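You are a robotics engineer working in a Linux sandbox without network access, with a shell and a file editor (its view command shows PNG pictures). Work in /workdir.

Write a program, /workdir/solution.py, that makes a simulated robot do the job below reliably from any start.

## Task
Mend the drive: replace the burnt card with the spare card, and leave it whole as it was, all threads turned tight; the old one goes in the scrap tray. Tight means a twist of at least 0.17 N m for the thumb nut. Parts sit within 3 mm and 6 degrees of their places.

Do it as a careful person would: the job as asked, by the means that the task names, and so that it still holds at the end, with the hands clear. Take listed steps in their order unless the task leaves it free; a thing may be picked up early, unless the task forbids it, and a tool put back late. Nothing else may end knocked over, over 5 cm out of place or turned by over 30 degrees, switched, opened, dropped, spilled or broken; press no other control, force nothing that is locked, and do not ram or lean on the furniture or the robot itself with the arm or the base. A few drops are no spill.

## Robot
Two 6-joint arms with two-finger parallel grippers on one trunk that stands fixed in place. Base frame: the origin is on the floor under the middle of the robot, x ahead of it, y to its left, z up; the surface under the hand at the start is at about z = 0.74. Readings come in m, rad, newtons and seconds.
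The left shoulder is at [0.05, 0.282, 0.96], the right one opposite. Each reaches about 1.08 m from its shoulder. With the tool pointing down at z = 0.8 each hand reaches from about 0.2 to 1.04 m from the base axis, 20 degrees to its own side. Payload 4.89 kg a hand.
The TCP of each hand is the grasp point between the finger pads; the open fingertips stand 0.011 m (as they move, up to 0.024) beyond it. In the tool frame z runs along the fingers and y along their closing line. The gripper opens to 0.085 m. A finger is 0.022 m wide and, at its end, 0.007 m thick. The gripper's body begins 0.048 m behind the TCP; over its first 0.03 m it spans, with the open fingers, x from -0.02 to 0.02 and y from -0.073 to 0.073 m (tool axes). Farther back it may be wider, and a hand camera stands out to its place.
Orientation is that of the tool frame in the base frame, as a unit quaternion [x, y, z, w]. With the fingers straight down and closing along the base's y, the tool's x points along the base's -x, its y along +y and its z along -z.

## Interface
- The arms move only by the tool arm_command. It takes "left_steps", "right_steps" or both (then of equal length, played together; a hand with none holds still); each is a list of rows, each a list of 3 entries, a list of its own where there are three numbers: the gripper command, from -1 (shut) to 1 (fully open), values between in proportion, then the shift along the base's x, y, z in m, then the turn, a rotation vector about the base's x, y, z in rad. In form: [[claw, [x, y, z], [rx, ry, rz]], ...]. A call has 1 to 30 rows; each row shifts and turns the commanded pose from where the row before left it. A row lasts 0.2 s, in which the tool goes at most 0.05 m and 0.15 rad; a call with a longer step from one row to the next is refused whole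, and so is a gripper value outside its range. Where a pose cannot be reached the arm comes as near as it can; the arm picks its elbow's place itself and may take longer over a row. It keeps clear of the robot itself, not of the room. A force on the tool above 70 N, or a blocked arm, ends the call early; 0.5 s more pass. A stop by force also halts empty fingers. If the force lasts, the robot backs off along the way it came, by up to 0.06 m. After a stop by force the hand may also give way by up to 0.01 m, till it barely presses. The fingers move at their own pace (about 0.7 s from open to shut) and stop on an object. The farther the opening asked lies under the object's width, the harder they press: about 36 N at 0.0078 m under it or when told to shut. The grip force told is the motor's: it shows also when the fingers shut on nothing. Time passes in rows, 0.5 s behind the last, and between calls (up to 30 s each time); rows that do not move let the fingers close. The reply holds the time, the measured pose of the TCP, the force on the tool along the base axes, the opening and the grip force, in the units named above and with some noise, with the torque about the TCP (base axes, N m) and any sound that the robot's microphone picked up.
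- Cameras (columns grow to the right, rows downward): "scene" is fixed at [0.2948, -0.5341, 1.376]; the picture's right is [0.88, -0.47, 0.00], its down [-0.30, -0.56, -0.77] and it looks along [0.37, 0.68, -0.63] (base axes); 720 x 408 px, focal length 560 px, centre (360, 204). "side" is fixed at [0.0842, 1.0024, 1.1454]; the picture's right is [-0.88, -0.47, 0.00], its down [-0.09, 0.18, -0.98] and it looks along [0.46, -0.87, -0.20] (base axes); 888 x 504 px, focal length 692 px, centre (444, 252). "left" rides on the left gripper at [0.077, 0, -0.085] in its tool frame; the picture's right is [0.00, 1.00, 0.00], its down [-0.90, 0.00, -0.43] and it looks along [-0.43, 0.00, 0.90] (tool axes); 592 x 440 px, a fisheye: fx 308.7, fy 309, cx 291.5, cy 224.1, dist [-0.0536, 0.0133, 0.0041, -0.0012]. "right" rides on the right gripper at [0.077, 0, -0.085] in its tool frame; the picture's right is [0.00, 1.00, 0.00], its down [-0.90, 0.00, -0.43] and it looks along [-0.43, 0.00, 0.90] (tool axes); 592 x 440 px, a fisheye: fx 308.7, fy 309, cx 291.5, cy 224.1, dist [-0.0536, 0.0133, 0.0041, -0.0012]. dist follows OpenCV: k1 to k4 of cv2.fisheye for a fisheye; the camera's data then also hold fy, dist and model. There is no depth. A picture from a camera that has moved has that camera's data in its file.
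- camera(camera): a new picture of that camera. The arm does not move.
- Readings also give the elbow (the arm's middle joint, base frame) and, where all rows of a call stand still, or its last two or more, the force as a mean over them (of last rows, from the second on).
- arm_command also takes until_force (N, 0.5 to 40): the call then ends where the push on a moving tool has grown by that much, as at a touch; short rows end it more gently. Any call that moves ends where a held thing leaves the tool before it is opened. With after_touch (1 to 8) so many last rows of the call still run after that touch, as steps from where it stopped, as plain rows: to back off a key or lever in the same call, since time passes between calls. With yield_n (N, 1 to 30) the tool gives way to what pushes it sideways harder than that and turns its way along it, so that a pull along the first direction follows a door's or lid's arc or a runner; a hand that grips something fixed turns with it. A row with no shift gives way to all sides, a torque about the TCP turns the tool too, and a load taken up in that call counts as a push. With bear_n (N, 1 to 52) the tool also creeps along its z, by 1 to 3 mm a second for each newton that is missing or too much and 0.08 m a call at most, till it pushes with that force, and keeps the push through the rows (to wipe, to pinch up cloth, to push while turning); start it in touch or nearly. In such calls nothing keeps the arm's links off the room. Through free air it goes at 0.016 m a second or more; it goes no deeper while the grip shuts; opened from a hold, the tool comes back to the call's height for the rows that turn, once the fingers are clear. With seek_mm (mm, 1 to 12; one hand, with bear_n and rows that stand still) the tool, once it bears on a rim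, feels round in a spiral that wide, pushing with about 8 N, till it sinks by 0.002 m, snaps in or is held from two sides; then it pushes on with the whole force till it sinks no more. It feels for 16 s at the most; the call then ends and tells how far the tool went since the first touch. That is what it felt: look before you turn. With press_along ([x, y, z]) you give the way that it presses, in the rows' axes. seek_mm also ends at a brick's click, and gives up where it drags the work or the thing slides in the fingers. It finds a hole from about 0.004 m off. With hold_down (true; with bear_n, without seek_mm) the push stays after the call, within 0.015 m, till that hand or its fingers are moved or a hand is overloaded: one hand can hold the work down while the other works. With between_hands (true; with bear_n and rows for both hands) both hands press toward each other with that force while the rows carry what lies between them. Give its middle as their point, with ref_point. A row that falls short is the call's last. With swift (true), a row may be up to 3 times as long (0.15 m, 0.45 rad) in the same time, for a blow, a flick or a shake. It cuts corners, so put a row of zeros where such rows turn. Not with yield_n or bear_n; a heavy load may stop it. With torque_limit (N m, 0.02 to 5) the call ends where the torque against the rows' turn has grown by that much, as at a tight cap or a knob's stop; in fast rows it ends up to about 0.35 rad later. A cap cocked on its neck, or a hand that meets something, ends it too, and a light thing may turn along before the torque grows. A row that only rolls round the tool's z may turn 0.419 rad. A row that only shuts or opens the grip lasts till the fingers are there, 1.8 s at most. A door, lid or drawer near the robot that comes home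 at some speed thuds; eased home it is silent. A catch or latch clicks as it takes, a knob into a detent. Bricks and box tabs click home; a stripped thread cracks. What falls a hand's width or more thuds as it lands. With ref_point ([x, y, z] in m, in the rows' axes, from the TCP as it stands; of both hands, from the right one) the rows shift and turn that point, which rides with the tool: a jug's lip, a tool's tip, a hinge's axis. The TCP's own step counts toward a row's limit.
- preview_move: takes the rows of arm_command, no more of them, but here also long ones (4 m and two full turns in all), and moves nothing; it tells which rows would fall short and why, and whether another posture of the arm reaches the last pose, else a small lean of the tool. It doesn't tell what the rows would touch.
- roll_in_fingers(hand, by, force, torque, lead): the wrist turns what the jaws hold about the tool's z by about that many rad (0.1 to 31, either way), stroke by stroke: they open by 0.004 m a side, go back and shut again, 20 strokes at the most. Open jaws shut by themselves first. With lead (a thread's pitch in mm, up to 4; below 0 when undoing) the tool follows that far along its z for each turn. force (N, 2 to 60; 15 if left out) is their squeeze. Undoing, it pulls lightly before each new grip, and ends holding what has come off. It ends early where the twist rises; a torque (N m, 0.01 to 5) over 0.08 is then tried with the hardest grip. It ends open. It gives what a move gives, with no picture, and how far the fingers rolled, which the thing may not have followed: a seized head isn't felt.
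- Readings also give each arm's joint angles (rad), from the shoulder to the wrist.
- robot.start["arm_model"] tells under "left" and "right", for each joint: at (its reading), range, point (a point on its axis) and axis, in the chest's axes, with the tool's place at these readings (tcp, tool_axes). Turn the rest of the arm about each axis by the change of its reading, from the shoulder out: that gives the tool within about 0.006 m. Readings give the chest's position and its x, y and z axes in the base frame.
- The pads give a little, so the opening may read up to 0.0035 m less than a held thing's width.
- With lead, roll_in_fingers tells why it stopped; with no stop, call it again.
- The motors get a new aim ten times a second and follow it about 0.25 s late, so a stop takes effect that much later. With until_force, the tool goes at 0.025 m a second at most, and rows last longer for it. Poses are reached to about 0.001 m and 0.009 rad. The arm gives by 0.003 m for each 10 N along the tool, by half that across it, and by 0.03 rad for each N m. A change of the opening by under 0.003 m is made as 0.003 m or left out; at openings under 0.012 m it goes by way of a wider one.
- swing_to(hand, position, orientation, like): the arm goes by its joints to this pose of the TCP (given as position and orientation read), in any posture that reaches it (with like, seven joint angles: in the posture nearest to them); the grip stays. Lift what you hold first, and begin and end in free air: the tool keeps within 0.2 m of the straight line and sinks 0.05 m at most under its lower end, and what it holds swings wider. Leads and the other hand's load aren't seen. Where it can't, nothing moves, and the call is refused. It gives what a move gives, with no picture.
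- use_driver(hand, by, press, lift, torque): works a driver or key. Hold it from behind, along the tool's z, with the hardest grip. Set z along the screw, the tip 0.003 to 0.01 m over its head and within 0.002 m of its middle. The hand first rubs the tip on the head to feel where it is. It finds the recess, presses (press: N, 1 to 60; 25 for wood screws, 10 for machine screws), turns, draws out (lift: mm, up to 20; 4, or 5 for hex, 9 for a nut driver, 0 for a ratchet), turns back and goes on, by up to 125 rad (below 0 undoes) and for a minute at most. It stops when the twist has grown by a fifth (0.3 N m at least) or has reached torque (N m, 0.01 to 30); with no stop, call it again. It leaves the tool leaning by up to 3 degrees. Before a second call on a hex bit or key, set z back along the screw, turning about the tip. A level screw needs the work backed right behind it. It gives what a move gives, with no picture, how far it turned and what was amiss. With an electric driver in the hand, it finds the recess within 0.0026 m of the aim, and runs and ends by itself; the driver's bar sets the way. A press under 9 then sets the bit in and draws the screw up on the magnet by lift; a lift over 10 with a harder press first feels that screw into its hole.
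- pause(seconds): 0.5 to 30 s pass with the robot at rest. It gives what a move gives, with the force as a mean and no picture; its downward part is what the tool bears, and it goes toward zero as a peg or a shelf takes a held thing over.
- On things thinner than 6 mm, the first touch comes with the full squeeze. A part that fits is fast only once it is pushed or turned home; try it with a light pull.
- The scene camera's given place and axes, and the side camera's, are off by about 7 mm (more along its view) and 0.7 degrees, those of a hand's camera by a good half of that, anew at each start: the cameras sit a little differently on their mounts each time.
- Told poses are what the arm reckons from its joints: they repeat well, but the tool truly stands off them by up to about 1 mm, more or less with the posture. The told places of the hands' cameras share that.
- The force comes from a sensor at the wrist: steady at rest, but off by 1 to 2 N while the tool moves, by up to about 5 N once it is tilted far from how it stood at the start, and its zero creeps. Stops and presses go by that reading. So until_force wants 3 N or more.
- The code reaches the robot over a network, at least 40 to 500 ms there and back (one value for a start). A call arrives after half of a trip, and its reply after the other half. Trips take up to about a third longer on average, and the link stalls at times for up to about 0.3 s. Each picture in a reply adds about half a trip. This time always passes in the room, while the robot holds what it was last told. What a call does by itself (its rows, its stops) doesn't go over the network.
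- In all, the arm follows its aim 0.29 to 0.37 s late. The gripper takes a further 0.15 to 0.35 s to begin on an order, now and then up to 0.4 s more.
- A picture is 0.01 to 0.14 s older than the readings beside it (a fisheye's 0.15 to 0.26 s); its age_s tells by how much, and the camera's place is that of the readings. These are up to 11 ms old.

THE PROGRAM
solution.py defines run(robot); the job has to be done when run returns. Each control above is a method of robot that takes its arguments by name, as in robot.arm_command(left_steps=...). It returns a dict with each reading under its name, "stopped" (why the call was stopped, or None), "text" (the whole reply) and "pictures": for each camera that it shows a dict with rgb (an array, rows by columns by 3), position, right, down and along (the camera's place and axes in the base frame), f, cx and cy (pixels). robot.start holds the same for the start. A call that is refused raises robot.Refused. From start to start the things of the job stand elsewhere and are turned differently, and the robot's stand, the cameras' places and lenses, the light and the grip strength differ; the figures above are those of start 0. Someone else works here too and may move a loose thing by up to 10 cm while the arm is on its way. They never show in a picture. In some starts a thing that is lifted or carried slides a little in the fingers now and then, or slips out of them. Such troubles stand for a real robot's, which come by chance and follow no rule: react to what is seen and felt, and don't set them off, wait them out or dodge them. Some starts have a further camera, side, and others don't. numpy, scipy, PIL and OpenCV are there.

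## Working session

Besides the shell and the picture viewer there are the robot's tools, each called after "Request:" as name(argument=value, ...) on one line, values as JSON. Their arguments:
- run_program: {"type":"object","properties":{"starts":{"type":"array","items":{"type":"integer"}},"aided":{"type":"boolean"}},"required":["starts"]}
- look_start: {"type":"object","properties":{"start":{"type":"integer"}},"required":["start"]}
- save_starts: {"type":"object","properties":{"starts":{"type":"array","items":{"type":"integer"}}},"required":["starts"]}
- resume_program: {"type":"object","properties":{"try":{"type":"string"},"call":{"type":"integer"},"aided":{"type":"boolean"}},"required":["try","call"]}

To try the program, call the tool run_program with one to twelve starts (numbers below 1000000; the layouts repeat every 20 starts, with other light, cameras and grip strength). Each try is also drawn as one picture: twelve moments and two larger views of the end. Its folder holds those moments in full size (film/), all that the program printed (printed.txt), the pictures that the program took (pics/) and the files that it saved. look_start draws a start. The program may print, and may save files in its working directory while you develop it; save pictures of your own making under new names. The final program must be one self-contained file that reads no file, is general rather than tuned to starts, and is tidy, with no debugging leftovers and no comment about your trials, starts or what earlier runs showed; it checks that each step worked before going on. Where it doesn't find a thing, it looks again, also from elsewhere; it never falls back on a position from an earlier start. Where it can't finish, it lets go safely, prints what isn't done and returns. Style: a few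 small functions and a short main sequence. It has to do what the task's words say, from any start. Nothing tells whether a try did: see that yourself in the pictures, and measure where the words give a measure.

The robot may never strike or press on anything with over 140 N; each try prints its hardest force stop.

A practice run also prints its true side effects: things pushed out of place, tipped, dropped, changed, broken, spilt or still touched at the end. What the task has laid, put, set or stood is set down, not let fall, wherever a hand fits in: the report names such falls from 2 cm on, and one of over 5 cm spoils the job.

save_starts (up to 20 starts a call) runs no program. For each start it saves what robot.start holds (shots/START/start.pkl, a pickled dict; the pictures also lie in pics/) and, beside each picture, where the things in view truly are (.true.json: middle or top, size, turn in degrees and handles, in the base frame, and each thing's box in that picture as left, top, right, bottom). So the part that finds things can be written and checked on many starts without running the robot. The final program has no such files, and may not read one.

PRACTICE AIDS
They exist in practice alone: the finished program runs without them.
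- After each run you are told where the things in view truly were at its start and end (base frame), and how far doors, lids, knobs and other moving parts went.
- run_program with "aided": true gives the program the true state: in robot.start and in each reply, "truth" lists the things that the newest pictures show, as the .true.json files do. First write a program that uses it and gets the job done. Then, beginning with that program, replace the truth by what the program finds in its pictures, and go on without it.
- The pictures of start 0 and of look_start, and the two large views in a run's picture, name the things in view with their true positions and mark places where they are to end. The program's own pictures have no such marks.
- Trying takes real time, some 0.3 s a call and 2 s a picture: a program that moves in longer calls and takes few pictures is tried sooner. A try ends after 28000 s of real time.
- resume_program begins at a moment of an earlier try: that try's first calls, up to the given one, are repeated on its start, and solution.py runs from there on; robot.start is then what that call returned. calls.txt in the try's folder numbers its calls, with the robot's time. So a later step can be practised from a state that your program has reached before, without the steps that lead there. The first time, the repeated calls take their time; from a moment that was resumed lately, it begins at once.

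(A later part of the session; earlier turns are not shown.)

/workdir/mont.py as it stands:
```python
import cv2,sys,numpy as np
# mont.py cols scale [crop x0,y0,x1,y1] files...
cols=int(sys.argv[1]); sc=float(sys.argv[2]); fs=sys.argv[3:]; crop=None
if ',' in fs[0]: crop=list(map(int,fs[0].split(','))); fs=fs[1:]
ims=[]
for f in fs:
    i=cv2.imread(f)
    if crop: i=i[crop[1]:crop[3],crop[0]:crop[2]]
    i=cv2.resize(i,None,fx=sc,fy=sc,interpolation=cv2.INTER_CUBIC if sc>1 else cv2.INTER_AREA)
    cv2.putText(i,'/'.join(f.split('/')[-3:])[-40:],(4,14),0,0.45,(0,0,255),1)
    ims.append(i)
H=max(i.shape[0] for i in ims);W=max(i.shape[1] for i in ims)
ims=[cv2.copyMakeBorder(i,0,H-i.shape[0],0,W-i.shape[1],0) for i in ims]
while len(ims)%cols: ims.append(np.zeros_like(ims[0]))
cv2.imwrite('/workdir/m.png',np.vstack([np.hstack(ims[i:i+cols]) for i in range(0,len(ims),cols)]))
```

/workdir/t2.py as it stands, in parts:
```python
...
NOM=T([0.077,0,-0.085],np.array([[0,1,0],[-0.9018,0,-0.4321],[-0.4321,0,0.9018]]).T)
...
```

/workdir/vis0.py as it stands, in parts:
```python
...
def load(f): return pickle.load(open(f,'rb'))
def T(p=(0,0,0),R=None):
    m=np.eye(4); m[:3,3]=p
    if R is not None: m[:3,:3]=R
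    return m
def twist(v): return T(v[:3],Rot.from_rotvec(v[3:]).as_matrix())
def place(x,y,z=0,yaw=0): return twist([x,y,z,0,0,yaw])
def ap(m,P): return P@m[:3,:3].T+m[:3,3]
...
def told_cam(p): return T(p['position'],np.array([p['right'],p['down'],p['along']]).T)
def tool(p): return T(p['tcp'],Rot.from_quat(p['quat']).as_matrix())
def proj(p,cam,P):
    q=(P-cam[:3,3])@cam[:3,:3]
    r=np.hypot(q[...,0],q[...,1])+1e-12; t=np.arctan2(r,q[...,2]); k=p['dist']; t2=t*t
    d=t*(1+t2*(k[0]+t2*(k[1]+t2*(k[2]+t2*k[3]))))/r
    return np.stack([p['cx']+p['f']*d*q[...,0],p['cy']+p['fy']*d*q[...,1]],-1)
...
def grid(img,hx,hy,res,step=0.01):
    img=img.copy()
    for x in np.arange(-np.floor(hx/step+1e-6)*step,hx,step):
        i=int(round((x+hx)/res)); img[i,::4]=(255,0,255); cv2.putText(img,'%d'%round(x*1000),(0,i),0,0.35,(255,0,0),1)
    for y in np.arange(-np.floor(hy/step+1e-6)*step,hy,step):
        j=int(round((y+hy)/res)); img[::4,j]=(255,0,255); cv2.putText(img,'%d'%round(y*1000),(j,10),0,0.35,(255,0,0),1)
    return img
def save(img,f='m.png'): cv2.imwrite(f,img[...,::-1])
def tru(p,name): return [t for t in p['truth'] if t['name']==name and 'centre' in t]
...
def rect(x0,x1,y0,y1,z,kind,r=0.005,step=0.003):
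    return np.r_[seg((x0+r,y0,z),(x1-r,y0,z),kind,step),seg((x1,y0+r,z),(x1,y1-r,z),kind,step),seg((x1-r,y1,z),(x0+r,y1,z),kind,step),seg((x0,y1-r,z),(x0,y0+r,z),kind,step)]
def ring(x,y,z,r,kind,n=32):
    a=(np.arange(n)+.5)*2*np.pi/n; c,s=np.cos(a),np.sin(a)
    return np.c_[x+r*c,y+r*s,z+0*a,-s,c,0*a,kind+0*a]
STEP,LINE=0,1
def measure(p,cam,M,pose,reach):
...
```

View /workdir/m.png

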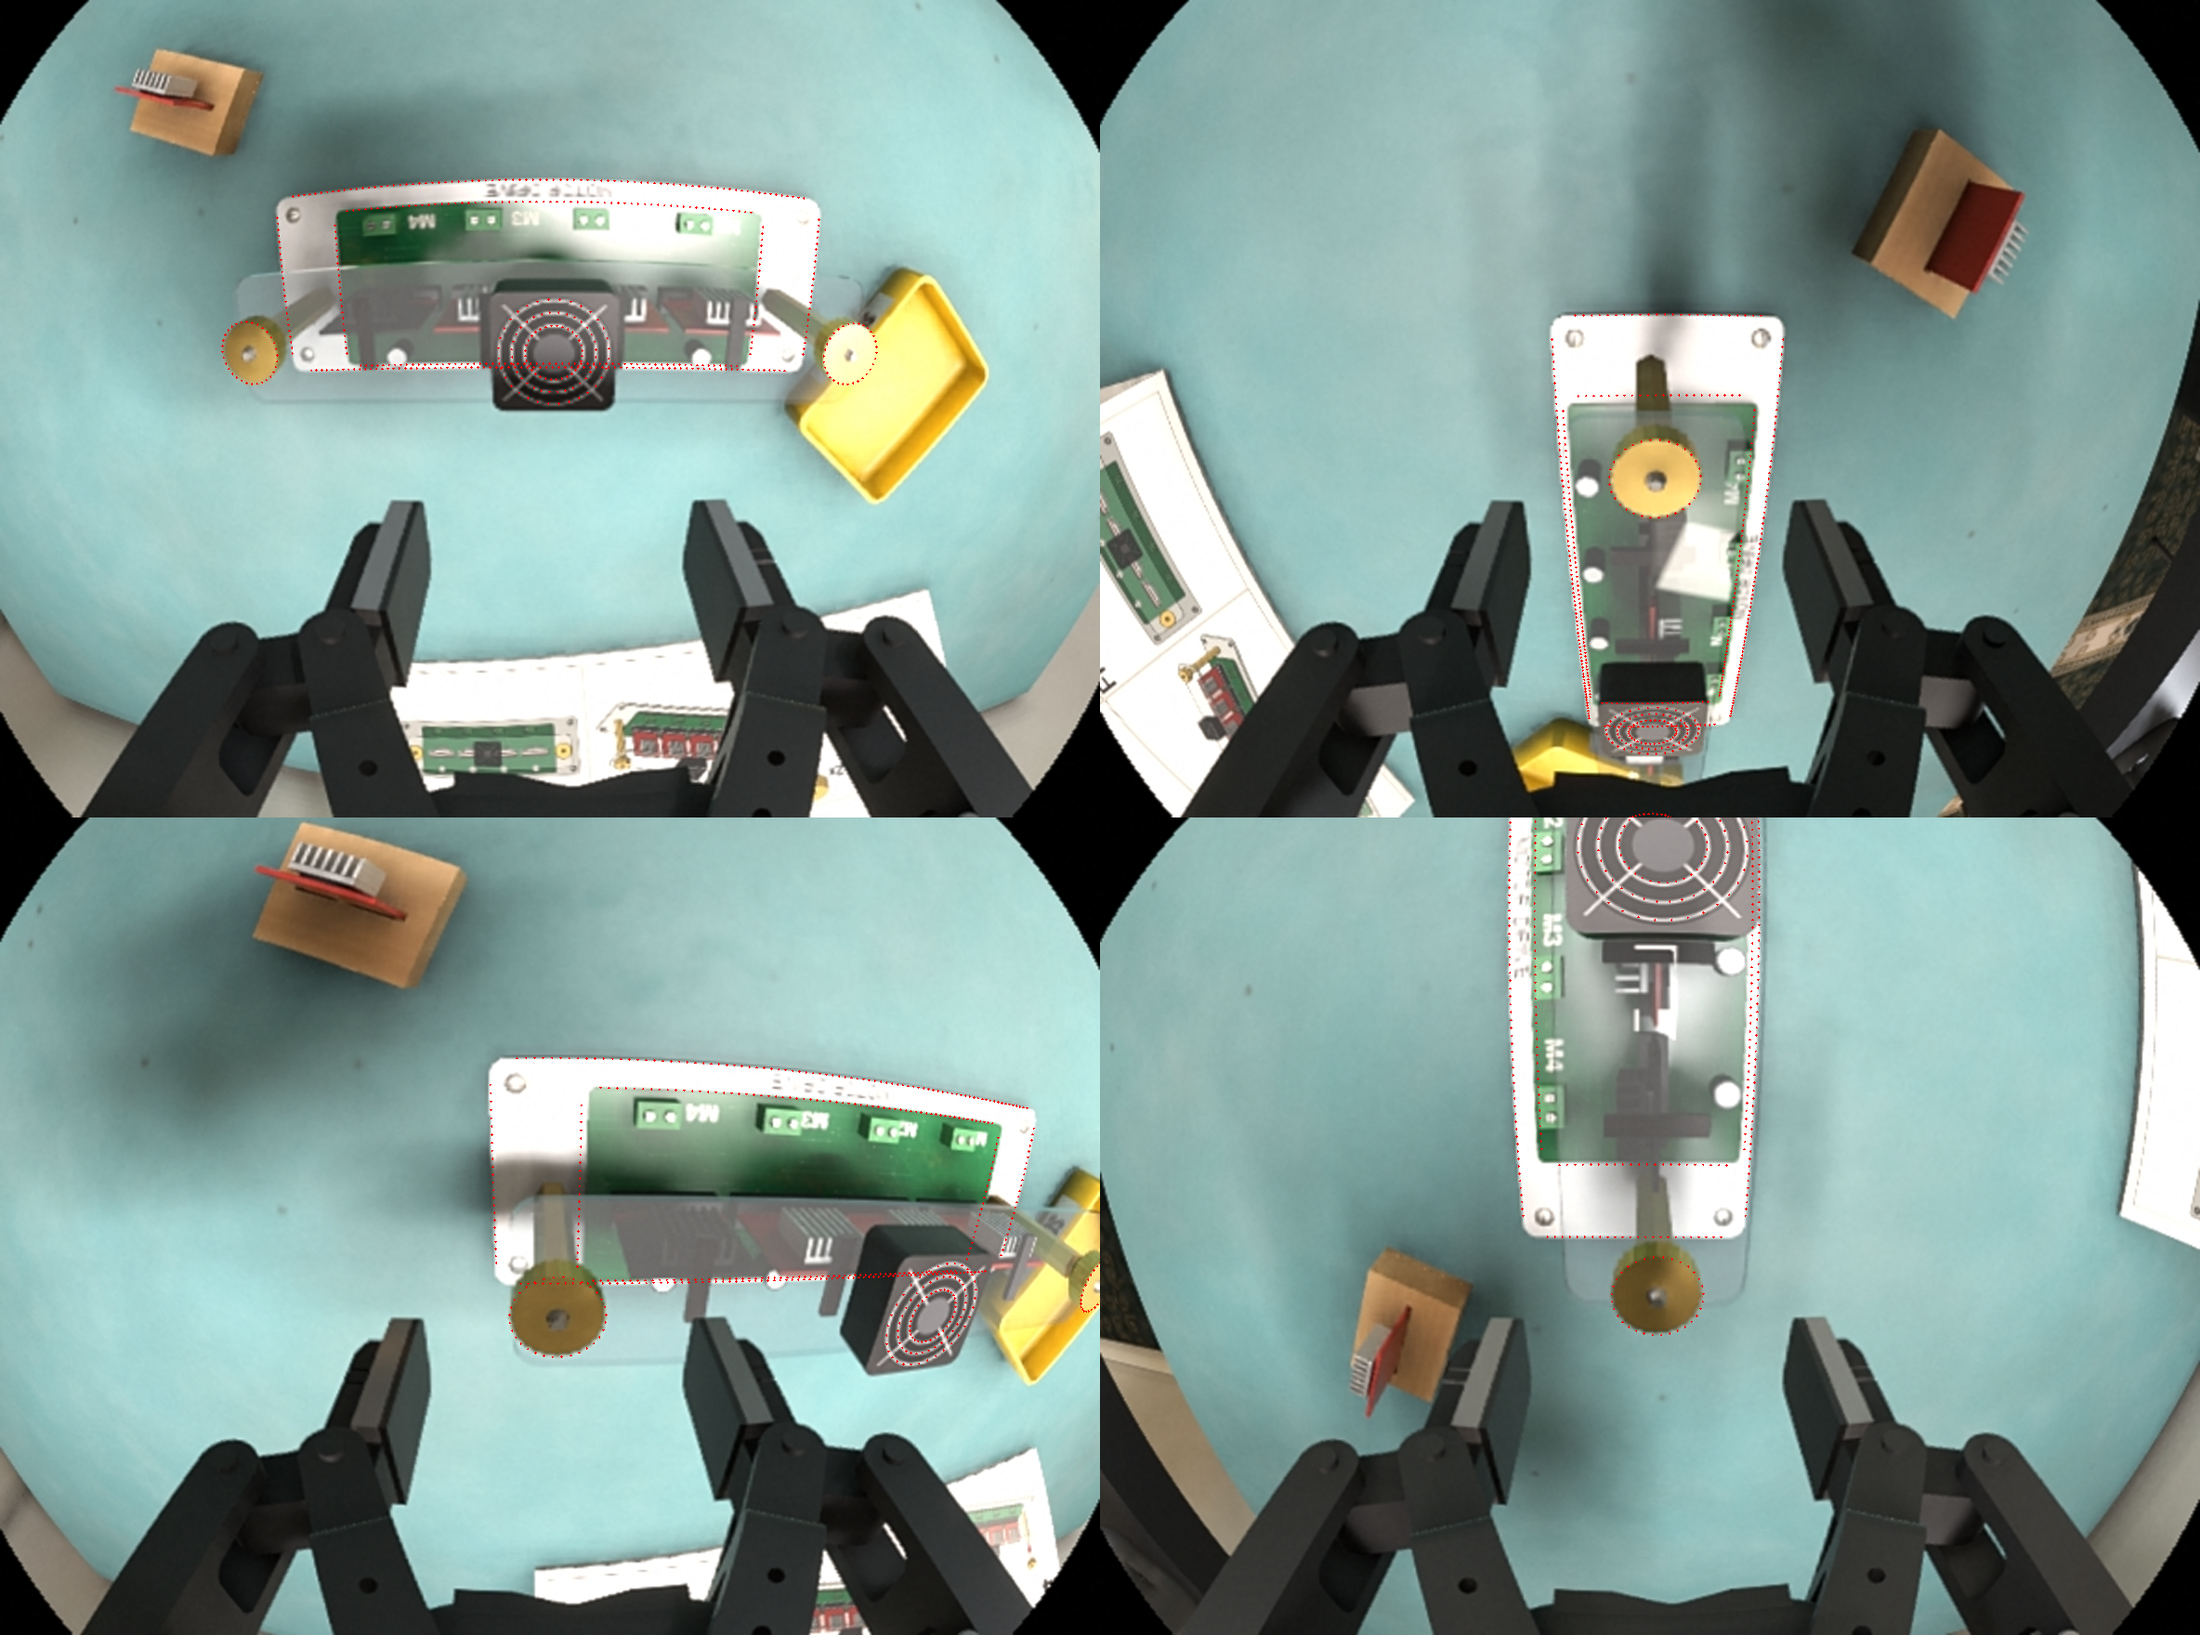

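```bash
cd /workdir && cat > t3.py <<'EOF'
from vis0 import *
from t2 import NOM
for s in (1,2,13,17):
    for n in ['surveyR','cal0','cal1','cal2','cal3','cal4','cal5','h0','h1_0']:
        p=load(f'runs/010_start{s}/{n}.pkl'); t=tool(p); c=told_cam(p)
        Rt=c[:3,:3]@NOM[:3,:3].T
        print(s,n,np.round(1000*Rot.from_matrix(Rt@t[:3,:3].T).as_rotvec(),1),np.round(1000*(c[:3,3]-t[:3,3]-Rt@NOM[:3,3]),1))
EOF
python3 t3.py
cat > t4.py <<'EOF'
from vis0 import *
from t2 import NOM
def base(p):
    c=told_cam(p); R=c[:3,:3]@NOM[:3,:3].T
    return T(p['tcp'],R)@NOM
def model(d):
    return np.concatenate([rect(d[0],d[1],-d[2],d[2],d[3],STEP,0.008),rect(d[4],d[5],-d[6],d[6],d[7],STEP),ring(0,0,d[8],d[9],LINE),ring(0,0,d[8],d[10],LINE),ring(0,0,d[8],d[11],LINE),
      ring(0,0.11,d[12],d[13],STEP),ring(0,-0.11,d[12],d[13],STEP)])
D=np.array([-0.052,0.038,0.132,0.004,-0.042,0.035,0.098,0.007,0.093,0.0175,0.0133,0.009,0.086,0.012])
import vis0
_seg=vis0.seg
def seg2(a,b,kind,step=0.003):
    a,b=np.array(a,float),np.array(b,float); L=np.linalg.norm(b-a); n=20 if L<0.12 else 50
    s=(np.arange(n)[:,None]+.5)/n
    return np.c_[a+s*(b-a),np.tile((b-a)/L,(n,1)),np.full(n,kind)]
vis0.seg=seg2
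S=(1,2,3,5,7,9,12,13,15,16,17,19)
PS={s:[load(f'runs/010_start{s}/cal{i}.pkl') for i in range(6)] for s in S}
C={s:tru(PS[s][0],'fan cover')[0]['centre'] for s in S}
B={s:[base(p) for p in PS[s]] for s in S}
X=np.r_[D,np.zeros(9*len(S))]
def un(X,i,s):
    x=X[14+9*i:23+9*i]; return [b@twist(x[:6]) for b in B[s]],place(C[s][0]+x[6],C[s][1]+x[7],0.74,x[8])
for reach in (14,10,7,4,2.5,1.5,1.5):
    M=model(X[:14]); ms={}
    for i,s in enumerate(S):
        cams,pose=un(X,i,s); ms[s]=[measure(p,cm,M,pose,reach) for p,cm in zip(PS[s],cams)]
    def res1(X,i,s,M):
        cams,pose=un(X,i,s); P=ap(pose,M[:,:3])
        return np.concatenate([((proj(p,cm,P[ok])-q[ok])*n[ok]).sum(1) for p,cm,(q,n,ok,b) in zip(PS[s],cams,ms[s])])
    for it in range(4):
        H=np.zeros((len(X),)*2); g=np.zeros(len(X)); al=[]
        for i,s in enumerate(S):
            M=model(X[:14]); r=res1(X,i,s,M); idx=list(range(14))+list(range(14+9*i,23+9*i)); J=[]
            for k in idx:
                Y=X.copy(); Y[k]+=1e-5; J.append((res1(Y,i,s,model(Y[:14]) if k<14 else M)-r)/1e-5)
            J=np.array(J).T; w=1/(1+(r/max(0.3,reach/5))**2)
            H[np.ix_(idx,idx)]+=J.T@(J*w[:,None]); g[idx]+=J.T@(w*r); al.append(r)
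        pr=np.zeros(len(X)); pr[:14]=1e14 if reach>5 else 0; pr[12]=1e14
        X-=np.linalg.solve(H+np.diag(pr+1),g)
    print(reach,np.round(X[:14]*1000,2),np.median(abs(np.concatenate(al))))
print(np.round(X[14:].reshape(-1,9)*1000,1))
EOF
time python3 t4.py
```

```text
1 surveyR [-0.5 -0.1 -1.7] [-1.4 -0.7 -1. ]
1 cal0 [-0.4  0.  -1.9] [-1.3 -0.7 -1. ]
1 cal1 [-3.3 -1.6 -1.5] [-1.3 -0.6 -1. ]
1 cal2 [-0.4  0.6 -0.7] [-1.3 -0.7 -0.9]
1 cal3 [ 1.8 -1.2 -1.7] [-1.7 -0.5 -0.9]
1 cal4 [-1.1  0.5 -1.6] [-1.4 -0.9 -0.7]
1 cal5 [-1.5  0.4 -0.5] [-1.4 -0.7 -1. ]
1 h0 [-1.6  1.  -0.5] [-1.4 -1.  -0.9]
1 h1_0 [-1.1 -0.6 -2.7] [-1.3 -0.7 -1. ]
2 surveyR [-0.8  0.4  0.3] [ 1.2 -0.  -0.6]
2 cal0 [-0.7  0.4  0.2] [ 1.3 -0.6 -0.9]
2 cal1 [-3.  -2.2  0.9] [ 1.2 -0.2 -1.2]
2 cal2 [-0.6  0.6 -1.3] [ 1.5 -0.1 -0.8]
2 cal3 [ 1.3 -1.9 -0.8] [ 1.1 -0.4 -0.9]
2 cal4 [-1.1 -0.2  0.1] [ 1.4 -0.5 -0.8]
2 cal5 [-1.3 -0.4  0.3] [ 1.2  0.  -0.6]
2 h0 [-0.9 -1.   0.2] [ 1.2 -0.4 -0.9]
2 h1_0 [-3.  -0.7  1.3] [ 0.9 -0.5 -0.9]
13 surveyR [ 0.1  1.5 -0.6] [ 1.5  0.7 -1. ]
13 cal0 [ 0.4  1.1 -0.6] [ 1.5  0.8 -0.7]
13 cal1 [-4.1 -1.9 -1. ] [ 1.4  0.7 -1. ]
13 cal2 [-0.   1.6 -1.5] [ 1.3  0.6 -1. ]
13 cal3 [ 1.9 -1.5 -2.5] [ 1.3  0.8 -0.9]
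13 cal4 [-1.3 -0.2 -0. ] [ 1.1  0.6 -0.9]
13 cal5 [-0.8 -0.5 -0. ] [ 1.2  0.5 -1. ]
13 h0 [-1.4 -0.5  0.2] [ 1.3  0.6 -1.1]
13 h1_0 [-3.5 -1.7 -1.1] [ 1.6  0.6 -1.2]
17 surveyR [ 1.2  2.5 -1.5] [ 0.3 -1.1 -0.9]
17 cal0 [ 1.3  2.  -1.1] [ 0.  -0.9 -0.8]
17 cal1 [-0.2  1.  -1.4] [ 0.2 -0.7 -0.7]
17 cal2 [ 2.   1.9 -0.6] [ 0.4 -0.6 -0.7]
17 cal3 [ 4.8  0.9 -0.8] [ 0.1 -0.8 -0.9]
17 cal4 [ 3.2  1.3 -1.2] [ 0.3 -0.8 -0.8]
17 cal5 [ 1.4  1.2 -0.9] [ 0.4 -0.7 -0.7]
17 h0 [ 3.4  1.4 -1.3] [ 0.4 -0.7 -1.2]
17 h1_0 [ 0.3  0.9 -0.6] [ 0.3 -0.9 -0.8]
14 [-52.   38.  132.    4.  -42.   35.   98.    7.   93.   17.5  13.3   9.   86.   12. ] 1.4249524122667359
10 [-52.   38.  132.    4.  -42.   35.   98.    7.   93.   17.5  13.3   9.   86.   12. ] 0.663927850286693
7 [-52.   38.  132.    4.  -42.   35.   98.    7.   93.   17.5  13.3   9.   86.   12. ] 0.5364046272284126
4 [-52.16  38.31 132.19   4.66 -42.81  33.31  98.15  10.11  93.38  17.33  13.32   9.31  86.    11.79] 0.2395743211162315
2.5 [-52.18  38.34 132.19   4.72 -42.89  33.11  98.15  10.43  93.36  17.34  13.32   9.32  86.    11.77] 0.21235822985185576
1.5 [-52.18  38.34 132.2    4.73 -42.9   33.07  98.14  10.46  93.36  17.34  13.32   9.31  86.    11.77] 0.19866711280956387
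1.5 [-52.18  38.34 132.2    4.73 -42.9   33.07  98.14  10.47  93.36  17.34  13.32   9.31  86.    11.76] 0.1988830489123897
[[ -4.2  -1.8  -0.9   2.8   4.2  -1.5   0.4  -0.2  -0.3]
 [  1.3   1.8   9.5  -6.7   6.2   4.1  -0.   -0.1   0.2]
 [  3.5   1.    2.9  -1.9  -2.1   0.6   0.3  -0.3  -0.1]
 [  5.4  -0.   -6.5  -2.3   1.8  -5.5   0.3   0.    0.1]
 [ -0.3  -1.5   2.   -7.9  -4.7  -7.2  -1.    0.4  -0.1]
 [ -1.7  -1.9  -6.1  -1.1   6.4   1.2  -0.1   0.1  -1. ]
 [ -1.3  -1.3   0.8   4.3  -1.5  -2.9   0.    0.3   1.6]
 [  2.5   2.2   3.3   4.2  -7.3  -0.3   0.8  -0.   -0.3]
 [  1.6   1.8   3.9   2.1 -13.9   0.2   0.1   0.2   1.2]
 [ -0.8   0.7   4.   -5.1   3.3   1.6  -0.4   0.5   0.8]
 [ -3.6  -2.2   6.6  10.3  12.1   1.1  -0.   -0.2  -0.9]
 [  3.3  -0.4  -0.8   4.8   0.9  -6.9   0.6  -0.5   0.4]]
real	0m10.084s
user	0m15.882s
sys	0m0.295s
```

```bash
cd /workdir && cat > t5.py <<'EOF'
from vis0 import *
a=np.radians(25.5)
NOM=T([0.077,0,-0.085],np.array([[0,1,0],[-np.cos(a),0,-np.sin(a)],[-np.sin(a),0,np.cos(a)]]).T)
def baseB(p):
    c=told_cam(p); R=c[:3,:3]@NOM[:3,:3].T
    return T(p['tcp'],R)@NOM
def baseA(p): return tool(p)@NOM
PLATE=np.r_[rect(-0.0522,0.0383,-0.1322,0.1322,0.0047,STEP,0.008),rect(-0.0429,0.0331,-0.0981,0.0981,0.0105,STEP)]
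NUTS=np.r_[ring(0,0.11,0.086,0.0118,STEP),ring(0,-0.11,0.086,0.0118,STEP)]
FAN=np.concatenate([ring(0,0,0.0934,r,LINE) for r in (0.01733,0.01333,0.00933)])
def fit(ps,c,base,tilt,x=None):
    B=[base(p) for p in ps]
    x=np.zeros(12)
    cams=lambda x:[b@twist(x[:6]) for b in B]
    pose=lambda x:T([c[0],c[1],0.74])@twist(x[6:])
    for reach in (14,10,7,4,2.5,1.5):
        M=np.r_[PLATE,NUTS,FAN] if reach<5 else np.r_[PLATE,NUTS]
        ms=[measure(p,cm,M,pose(x),reach) for p,cm in zip(ps,cams(x))]
        def res(x):
            P=ap(pose(x),M[:,:3]); k=1e4 if not tilt or reach>5 else 0
            return np.concatenate([((proj(p,cm,P[ok])-q[ok])*n[ok]).sum(1) for p,cm,(q,n,ok,b) in zip(ps,cams(x),ms)]+[[x[8]*1e4,x[9]*k,x[10]*k]])
        r=least_squares(res,x,loss='cauchy',f_scale=max(0.3,reach/5),x_scale=1e-3); x=r.x
    return x,r.fun,cams(x),pose(x)
if __name__=='__main__':
  for s in (1,2,3,5,7,9,12,13,15,16,17,19):
    ps=[load(f'runs/010_start{s}/cal{i}.pkl') for i in range(6)]
    c=tru(ps[0],'fan cover')[0]['centre']
    for nm,b in (('A',baseA),('B',baseB)):
      for tilt in (0,1):
        x,f,_,P=fit(ps,c,b,tilt)
        print(s,nm,tilt,np.round(x*1000,1),'nutR',np.round(1000*(ap(P,np.array([0,-0.11,0.086]))-[c[0],c[1]-0.11,0.826]),1),np.round(np.median(abs(f)),3),(abs(f)<0.3).sum())
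EOF
time python3 t5.py
```

```text
1 A 0 [-4.1 -1.8 -1.   2.1  3.5 -1.3  0.2 -0.1  0.   0.  -0.   0.4] nutR [ 0.2 -0.1 -0. ] 0.184 1908
1 A 1 [-4.2 -1.8 -1.   2.1  3.8 -1.2  0.2 -0.1  0.   0.5  0.1  0.6] nutR [ 0.2 -0.1 -0.1] 0.183 1920
1 B 0 [-4.2 -1.7 -0.9  2.1  4.3 -1.5  0.5 -0.2 -0.   0.  -1.2 -0.2] nutR [ 0.3 -0.2 -0. ] 0.184 1946
1 B 1 [-4.3 -1.8 -0.9  2.1  4.5 -1.5  0.4 -0.2 -0.   0.3 -1.2 -0. ] nutR [ 0.3 -0.2 -0. ] 0.185 1946
2 A 0 [ 1.5  1.9  9.4 -7.3  5.5  3.8 -0.2  0.1  0.  -0.   0.  -0.1] nutR [-0.3  0.1  0. ] 0.181 1756
2 A 1 [ 1.5  2.1  9.5 -6.4  5.6  3.9 -0.3  0.1  0.  -0.1  1.5 -0.1] nutR [-0.1  0.1  0. ] 0.177 1801
2 B 0 [ 1.3  2.   9.4 -6.5  6.2  4.1 -0.  -0.1  0.  -0.  -0.   0.1] nutR [-0.  -0.1  0. ] 0.193 1784
2 B 1 [ 1.3  1.9  9.4 -7.1  6.1  4.1 -0.  -0.1  0.  -0.2 -0.9  0.1] nutR [-0.1 -0.1  0. ] 0.191 1770
3 A 0 [ 3.3  1.2  2.8 -2.  -0.5 -0.2  0.1 -0.1  0.   1.4  0.   1. ] nutR [ 0.2 -0.2 -0.1] 0.219 1722
3 A 1 [ 3.3  1.3  2.8 -1.4 -0.5 -0.2  0.1 -0.1 -0.   1.5  0.8  1. ] nutR [ 0.3 -0.2 -0.2] 0.22 1744
3 B 0 [ 3.5  1.1  2.8 -2.2 -1.6  0.6  0.3 -0.2 -0.   1.2 -1.   0.4] nutR [ 0.3 -0.3 -0.1] 0.177 1899
3 B 1 [ 3.4  1.1  2.8 -2.3 -1.6  0.6  0.3 -0.2 -0.   1.3 -1.1  0.4] nutR [ 0.3 -0.3 -0.1] 0.177 1904
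5 A 0 [ 5.5  0.5 -6.8 -0.4  1.6 -5.6  0.4  0.1  0.   0.  -0.   0.2] nutR [ 0.4  0.1 -0. ] 0.204 1852
5 A 1 [ 5.4  0.5 -6.8 -0.7  2.1 -5.5  0.4  0.2  0.   1.1 -0.4  0.5] nutR [ 0.4  0.1 -0.1] 0.203 1857
5 B 0 [ 5.3  0.2 -6.6 -2.1  2.3 -5.4  0.3  0.1  0.   1.1  0.   0.4] nutR [ 0.4  0.  -0.1] 0.18 1968
5 B 1 [ 5.3  0.2 -6.6 -2.1  2.4 -5.4  0.3  0.1  0.   1.2  0.   0.4] nutR [ 0.4  0.  -0.1] 0.181 1967
7 A 0 [-0.  -1.3  1.9 -7.7 -5.7 -7.3 -1.1  0.5 -0.   0.   1.4  0.4] nutR [-0.9  0.5 -0. ] 0.18 1837
7 A 1 [-0.1 -1.3  1.9 -7.6 -5.5 -7.3 -1.1  0.5 -0.   0.3  1.5  0.5] nutR [-0.9  0.5 -0. ] 0.18 1837
7 B 0 [-0.2 -1.   1.9 -6.5 -4.8 -7.1 -1.   0.4 -0.  -0.   2.4 -0.1] nutR [-0.8  0.4 -0. ] 0.193 1821
7 B 1 [-0.2 -1.   1.9 -6.4 -4.9 -7.1 -1.   0.4 -0.  -0.2  2.5 -0.2] nutR [-0.8  0.4  0. ] 0.193 1824
9 A 0 [-1.6 -1.6 -6.2 -0.7  6.5  1.9 -0.1  0.1 -0.   0.   0.  -0.8] nutR [-0.2  0.1 -0. ] 0.201 1764
9 A 1 [-1.7 -1.5 -6.2 -0.2  6.6  1.9 -0.1  0.1 -0.   0.2  0.8 -0.8] nutR [-0.1  0.1 -0. ] 0.198 1773
9 B 0 [-1.6 -1.6 -6.2 -0.8  6.3  1.2 -0.1  0.1 -0.  -0.   0.  -1. ] nutR [-0.2  0.1 -0. ] 0.2 1781
9 B 1 [-1.6 -1.6 -6.2 -0.6  6.3  1.2 -0.1  0.1 -0.  -0.1  0.5 -1. ] nutR [-0.1  0.1  0. ] 0.199 1795
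12 A 0 [-1.4 -1.3  0.7  3.4 -0.7 -2.5 -0.2  0.2  0.   0.   0.   1.2] nutR [-0.   0.2 -0. ] 0.203 1695
12 A 1 [-1.5 -1.2  0.7  3.9 -0.2 -2.5 -0.2  0.2  0.   0.4  0.9  1.3] nutR [ 0.   0.2 -0. ] 0.209 1684
12 B 0 [-1.2 -1.1  0.7  4.3 -1.6 -2.8  0.   0.3  0.   0.  -0.   1.6] nutR [ 0.2  0.3 -0. ] 0.215 1754
12 B 1 [-1.3 -1.2  0.7  3.9 -1.2 -2.7  0.   0.3  0.   0.6 -0.9  1.8] nutR [ 0.2  0.3 -0.1] 0.206 1766
13 A 0 [ 2.6  2.3  3.2  4.  -7.6 -0.2  0.5  0.1 -0.   0.   0.   0.3] nutR [ 0.6  0.1 -0. ] 0.21 1781
13 A 1 [ 2.5  2.3  3.2  4.3 -7.  -0.1  0.5  0.1 -0.   1.4  0.5  0.8] nutR [ 0.6  0.  -0.2] 0.207 1782
13 B 0 [ 2.5  2.3  3.2  3.3 -7.3 -0.2  0.9 -0.  -0.   0.  -1.5 -0.3] nutR [ 0.7 -0.  -0. ] 0.202 1881
13 B 1 [ 2.4  2.2  3.2  3.3 -6.9 -0.1  0.9  0.  -0.   0.8 -1.6 -0.1] nutR [ 0.7 -0.  -0.1] 0.203 1883
15 A 0 [  1.5   1.9   3.8   1.6 -13.1   1.2   0.1   0.1   0.   -0.    0.    0.9] nutR [0.2 0.1 0. ] 0.19 1779
15 A 1 [  1.6   2.    3.8   2.  -13.3   1.1   0.1   0.1   0.   -0.2   0.7   0.8] nutR [0.2 0.1 0. ] 0.193 1778
15 B 0 [  1.6   2.    3.8   2.1 -13.8   0.3   0.1   0.3  -0.    0.    0.    1.3] nutR [ 0.3  0.3 -0. ] 0.193 1806
15 B 1 [  1.6   2.1   3.8   2.6 -13.6   0.3   0.1   0.3  -0.    0.5   0.8   1.5] nutR [ 0.3  0.2 -0. ] 0.189 1801
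16 A 0 [-0.9  1.1  3.9 -3.2  3.5  2.8 -0.5  0.4 -0.  -0.   1.8  0.7] nutR [-0.3  0.4  0. ] 0.182 1922
16 A 1 [-0.8  1.2  3.9 -3.3  3.2  2.7 -0.5  0.4 -0.  -0.5  1.8  0.5] nutR [-0.3  0.4  0.1] 0.184 1919
16 B 0 [-0.7  0.9  3.9 -5.2  3.1  1.7 -0.4  0.5 -0.  -0.   0.   0.7] nutR [-0.3  0.5 -0. ] 0.197 1869
16 B 1 [-0.8  0.9  3.9 -4.8  3.1  1.7 -0.4  0.5 -0.  -0.1  0.6  0.7] nutR [-0.3  0.5  0. ] 0.199 1871
17 A 0 [-1.2 -5.2 10.4 -1.2 -2.2 -3.   0.3 -0.6  0.  -0.   0.  -0.7] nutR [ 0.3 -0.6  0. ] 0.192 1745
17 A 1 [-1.2 -5.2 10.4 -0.9 -2.4 -3.   0.3 -0.6  0.  -0.2  0.6 -0.8] nutR [ 0.3 -0.6  0. ] 0.191 1758
17 B 0 [-0.9 -5.2 10.5 -1.  -3.5 -4.1  0.3 -0.4 -0.   0.   0.  -1.5] nutR [ 0.2 -0.4 -0. ] 0.195 1775
17 B 1 [-1.  -5.1 10.5 -0.5 -3.  -4.1  0.3 -0.4 -0.   0.7  0.8 -1.2] nutR [ 0.2 -0.5 -0.1] 0.191 1767
19 A 0 [ 3.3  0.1 -0.8  6.   0.8 -7.6  0.7 -0.5  0.   0.  -0.   0.3] nutR [ 0.7 -0.5 -0. ] 0.23 1619
19 A 1 [ 3.3  0.  -0.8  5.8  1.  -7.6  0.7 -0.5  0.   0.1 -0.3  0.4] nutR [ 0.7 -0.5 -0. ] 0.231 1622
19 B 0 [ 3.3 -0.2 -0.8  4.9  0.8 -6.9  0.6 -0.6 -0.  -0.  -0.   0.3] nutR [ 0.7 -0.6 -0. ] 0.218 1700
19 B 1 [ 3.3 -0.2 -0.8  4.6  0.8 -6.9  0.7 -0.6 -0.  -0.2 -0.7  0.2] nutR [ 0.6 -0.5  0. ] 0.217 1694
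real	0m27.614s
user	0m53.911s
sys	0m0.132s
```

```bash
cd /workdir && cat > t6.py <<'EOF'
from t5 import *
MO={}
for s in (1,2,3,5,7,9,12,13,15,16,17,19):
    ps=[load(f'runs/010_start{s}/cal{i}.pkl') for i in range(6)]
    c=tru(ps[0],'fan cover')[0]['centre']
    x,f,_,P=fit(ps,c,baseA,0); MO[s]=(NOM@twist(x[:6]),P)
ps=[load(f'runs/002_start0/{n}.pkl') for n in ('v_fan','v_fan2','v_nut','v_nut2','v_top','v_spare')]+[load(f'runs/006_start0/{n}.pkl') for n in ('d2','e0')]
x,f,_,P=fit(ps,[0.609,0],baseA,0); MO[0]=(NOM@twist(x[:6]),P); print(x*1000,np.median(abs(f)))
pickle.dump(MO,open('mounts.pkl','wb'))
EOF
python3 t6.py; python3 mont.py 6 1.6 200,120,390,400 runs/010_start{1,2,3,5,7,9}/h1_0.png runs/010_start{1,2,3,5,7,9}/h4_0.png runs/010_start{12,13,15,16,17,19}/h4_0.png
```

```text
Traceback (most recent call last):
  File "/workdir/t6.py", line 8, in <module>
    x,f,_,P=fit(ps,[0.609,0],baseA,0); MO[0]=(NOM@twist(x[:6]),P); print(x*1000,np.median(abs(f)))
            ~~~^^^^^^^^^^^^^^^^^^^^^^
  File "/workdir/t5.py", line 12, in fit
    B=[base(p) for p in ps]
       ~~~~^^^
  File "/workdir/t5.py", line 7, in baseA
    def baseA(p): return tool(p)@NOM
                         ~~~~^^^
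  File "/workdir/vis0.py", line 16, in tool
    def tool(p): return T(p['tcp'],Rot.from_quat(p['quat']).as_matrix())
                          ~^^^^^^^
KeyError: 'tcp'
```

View /workdir/m.png

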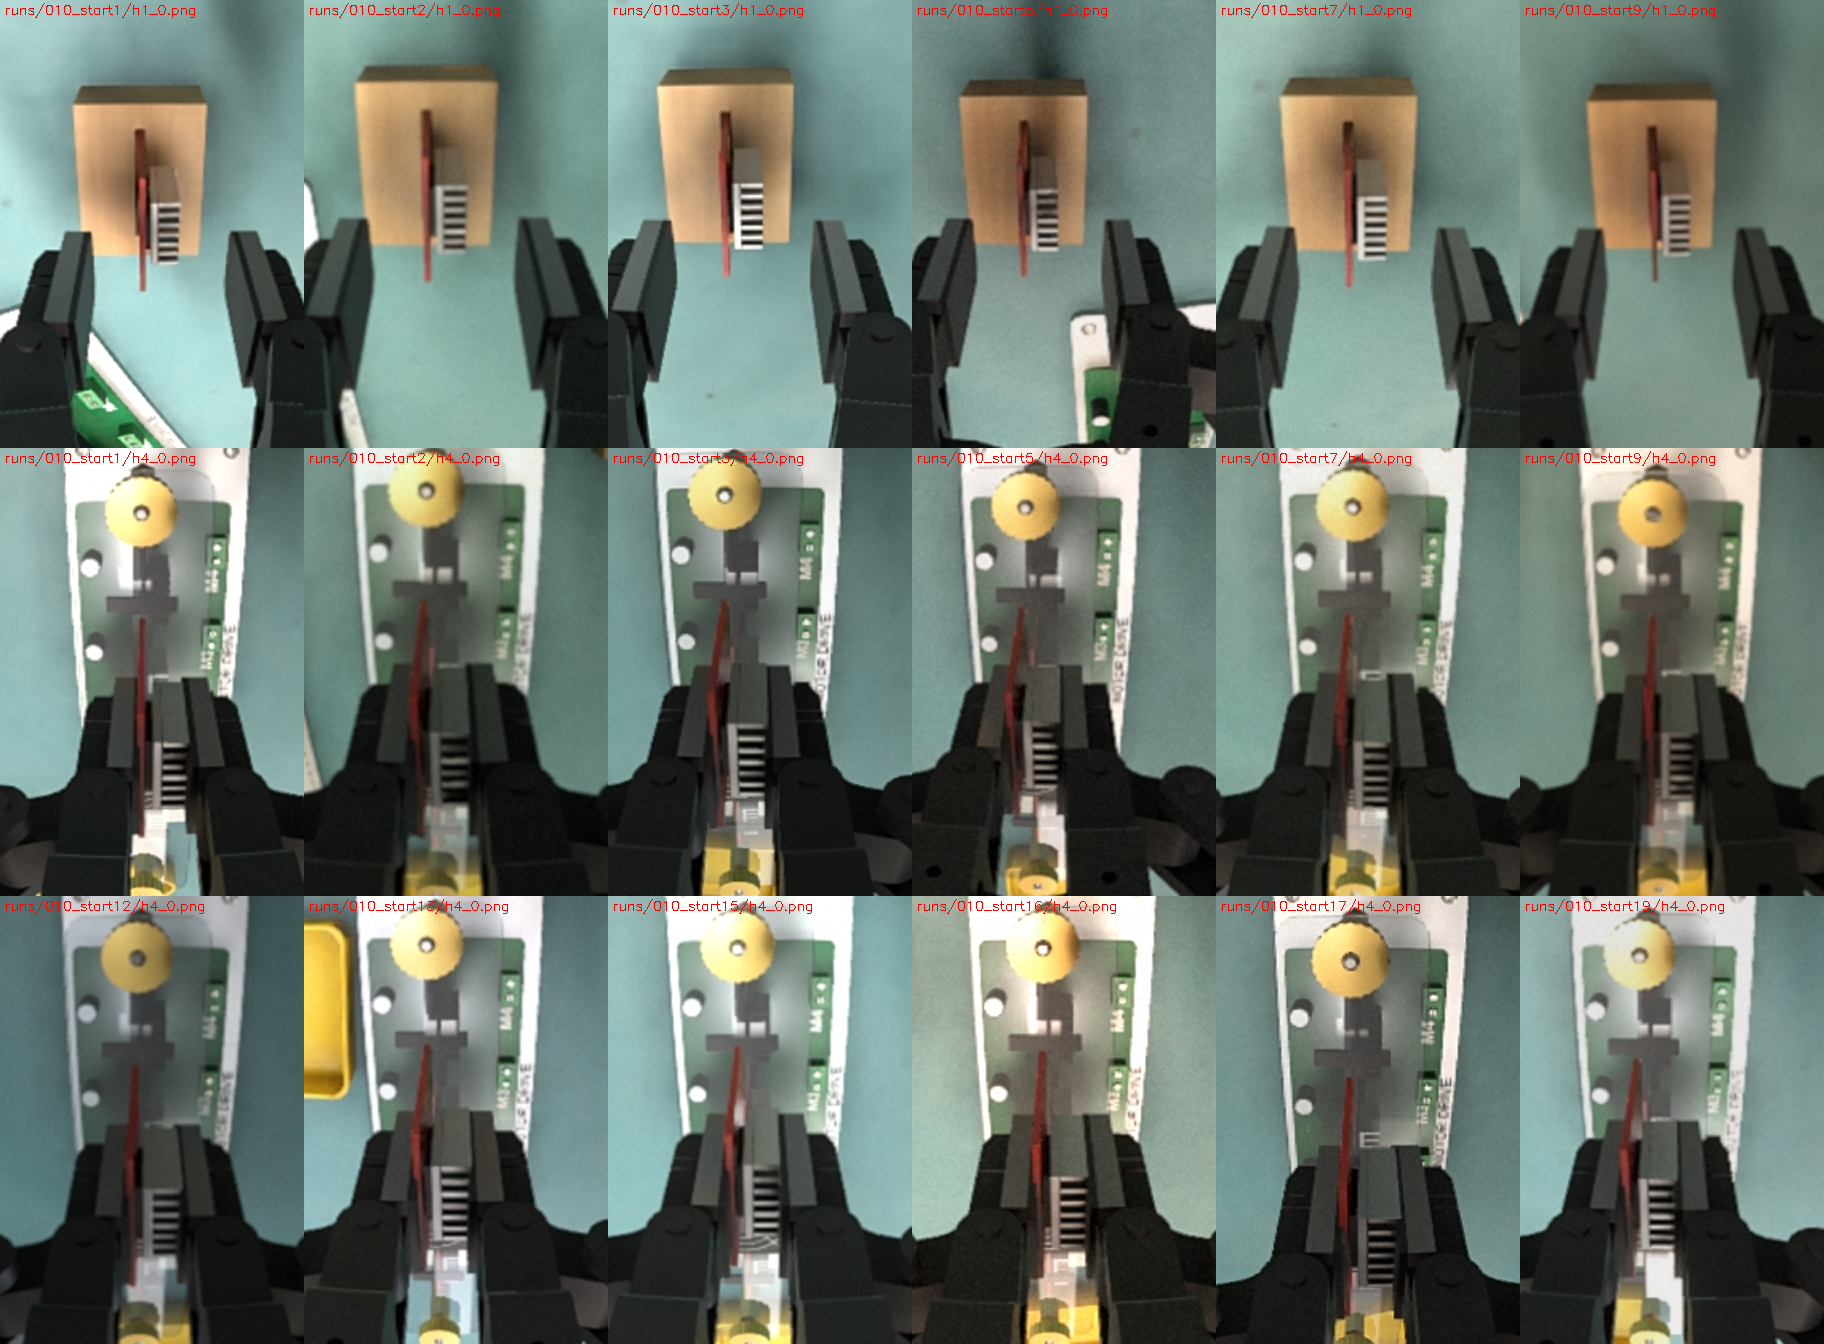

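```bash
cd /workdir && sed -i "s#^ps=\[load(f'runs/002.*#ps=[load(f'runs/006_start0/{n}.pkl') for n in ('d2','e0','d0','c0','d6')]+[load(f'runs/007_start0/{n}.pkl') for n in ('k1','m0')]#" t6.py && python3 t6.py; cat > t7.py <<'EOF'
from t5 import *
MO=load('mounts.pkl')
ims=[]
for s,n,z in ((3,'h1_0',0.791),(3,'h1_0',0.795),(3,'h1_0',0.762),(3,'h2_0',0.791),(3,'h3_0',None),(15,'h4_0',None)):
    p=load(f'runs/010_start{s}/{n}.pkl'); t=tru(p,'spare card')[0]; print(t)
    F=place(t['centre'][0],t['centre'][1],z or t['foot_top_z'][1]-0.004,np.radians(t['yaw']+90))
    ims.append(grid(top(p,tool(p)@MO[s][0],F,0.03,0.035,0.0001),0.03,0.035,0.0001,0.005))
save(np.vstack([np.hstack(ims[:3]),np.hstack(ims[3:])]))
EOF
python3 t7.py
```

```text
[-1.3648  0.7673  1.4172 -1.5545  6.2143 -6.0647  0.1861 -0.5327 -0.0003 -2.5327  0.0083  2.8589] 0.32276774426045657
{'name': 'spare card', 'centre': [0.541, -0.106, 0.77], 'size': [0.04, 0.012, 0.052], 'yaw': -59.0, 'tilt': 1, 'foot_top_z': [0.744, 0.795]}
{'name': 'spare card', 'centre': [0.541, -0.106, 0.77], 'size': [0.04, 0.012, 0.052], 'yaw': -59.0, 'tilt': 1, 'foot_top_z': [0.744, 0.795]}
{'name': 'spare card', 'centre': [0.541, -0.106, 0.77], 'size': [0.04, 0.012, 0.052], 'yaw': -59.0, 'tilt': 1, 'foot_top_z': [0.744, 0.795]}
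{'name': 'spare card', 'centre': [0.54, -0.106, 0.77], 'size': [0.04, 0.012, 0.052], 'yaw': -59.0, 'tilt': 0, 'foot_top_z': [0.744, 0.795]}
{'name': 'spare card', 'centre': [0.541, -0.106, 0.88], 'size': [0.04, 0.012, 0.052], 'yaw': -59.0, 'tilt': 0, 'foot_top_z': [0.854, 0.906]}
{'name': 'spare card', 'centre': [0.603, -0.169, 0.876], 'size': [0.04, 0.012, 0.052], 'yaw': -90.0, 'tilt': 0, 'foot_top_z': [0.85, 0.902]}
```

View /workdir/m.png

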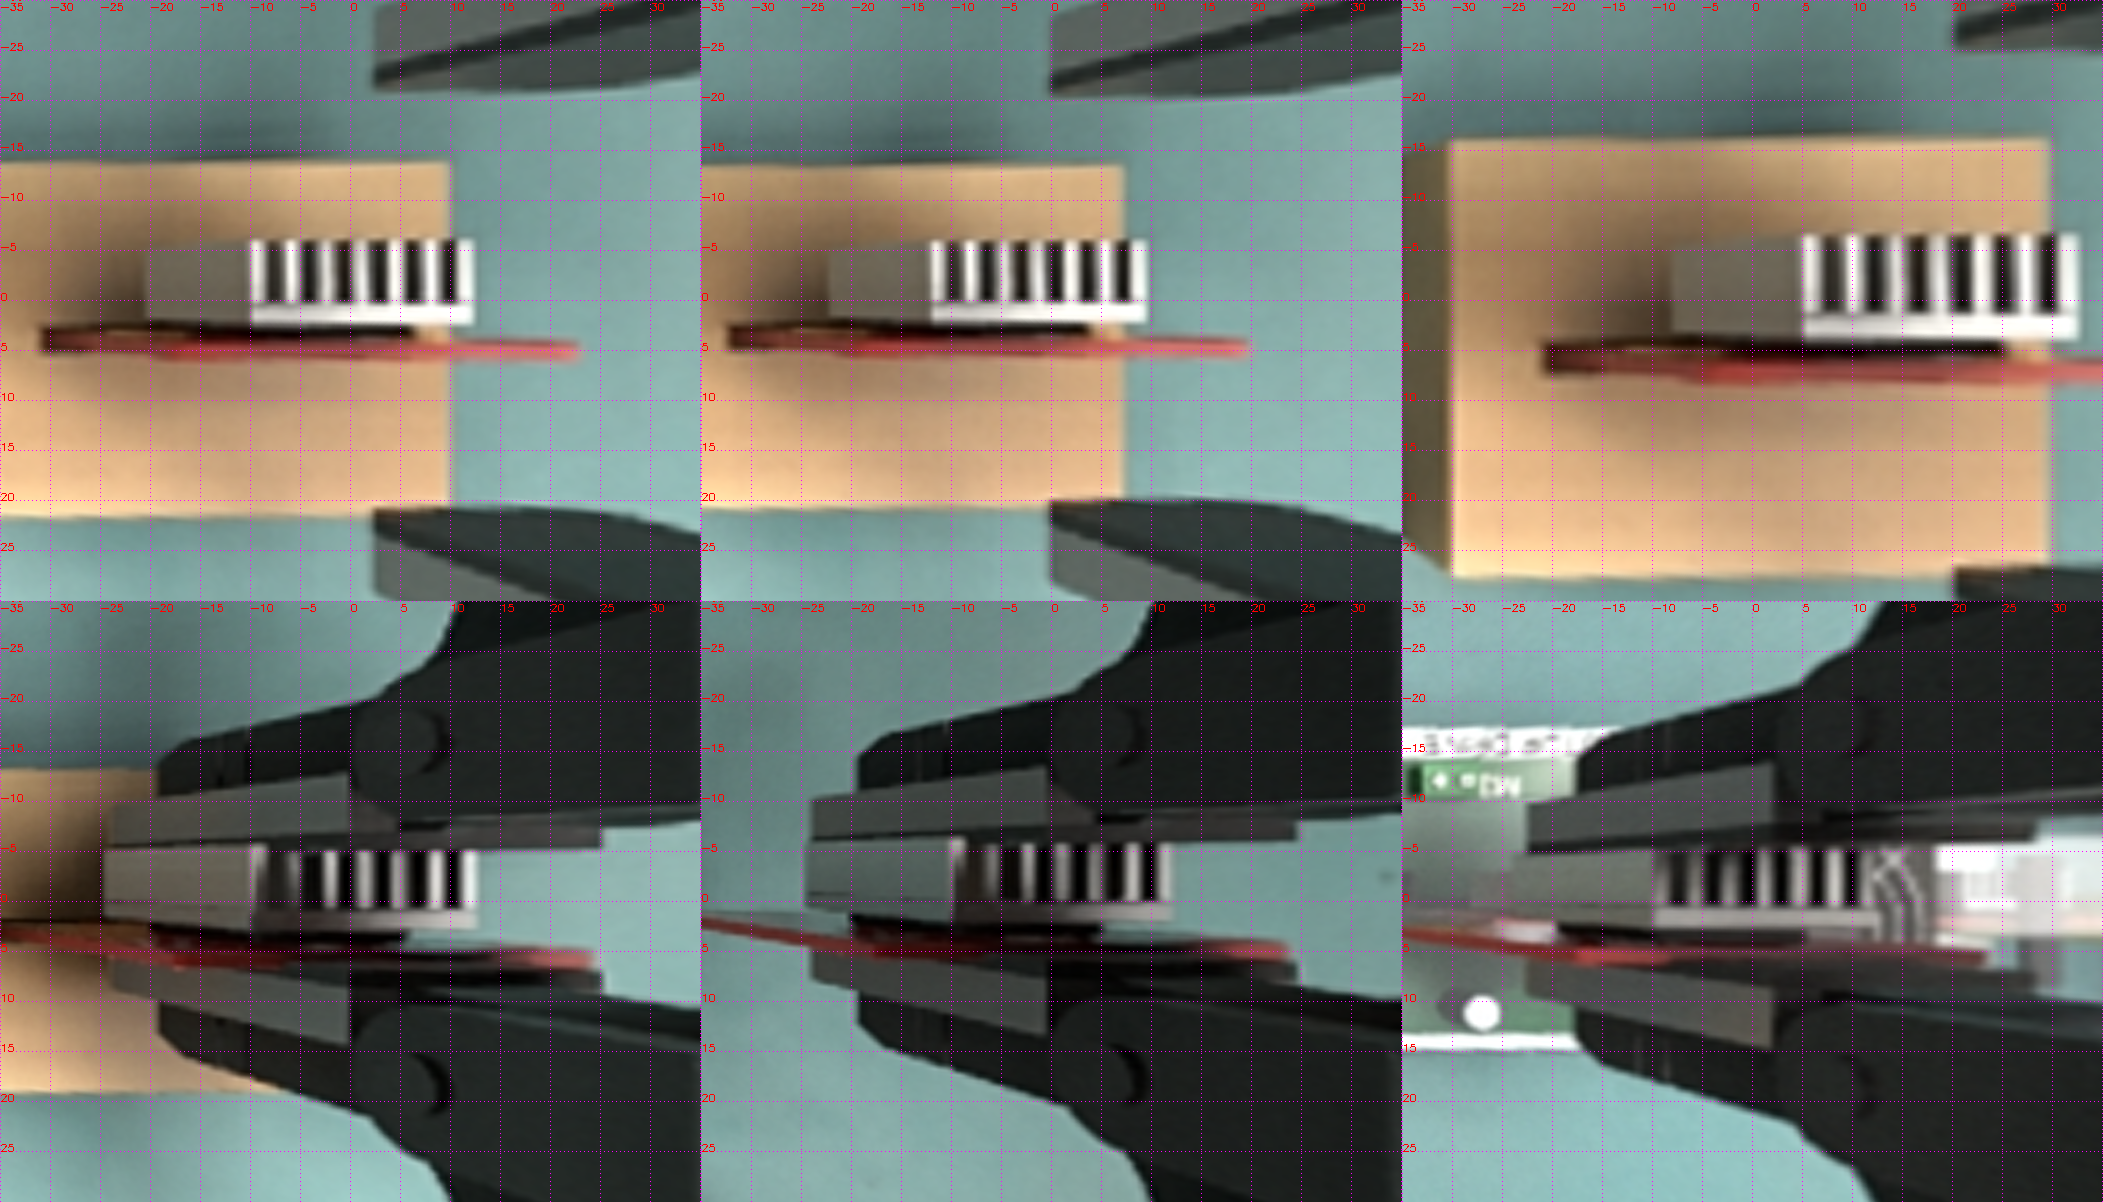

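```bash
cd /workdir && python3 mont.py 4 1.5 130,60,460,400 runs/006_start0/{s2,s3,s4,e1}.png runs/007_start0/{i0,i1,m0,m1}.png runs/004_start0/a{0,1,2,3}.png
```

```text
(no output)
```

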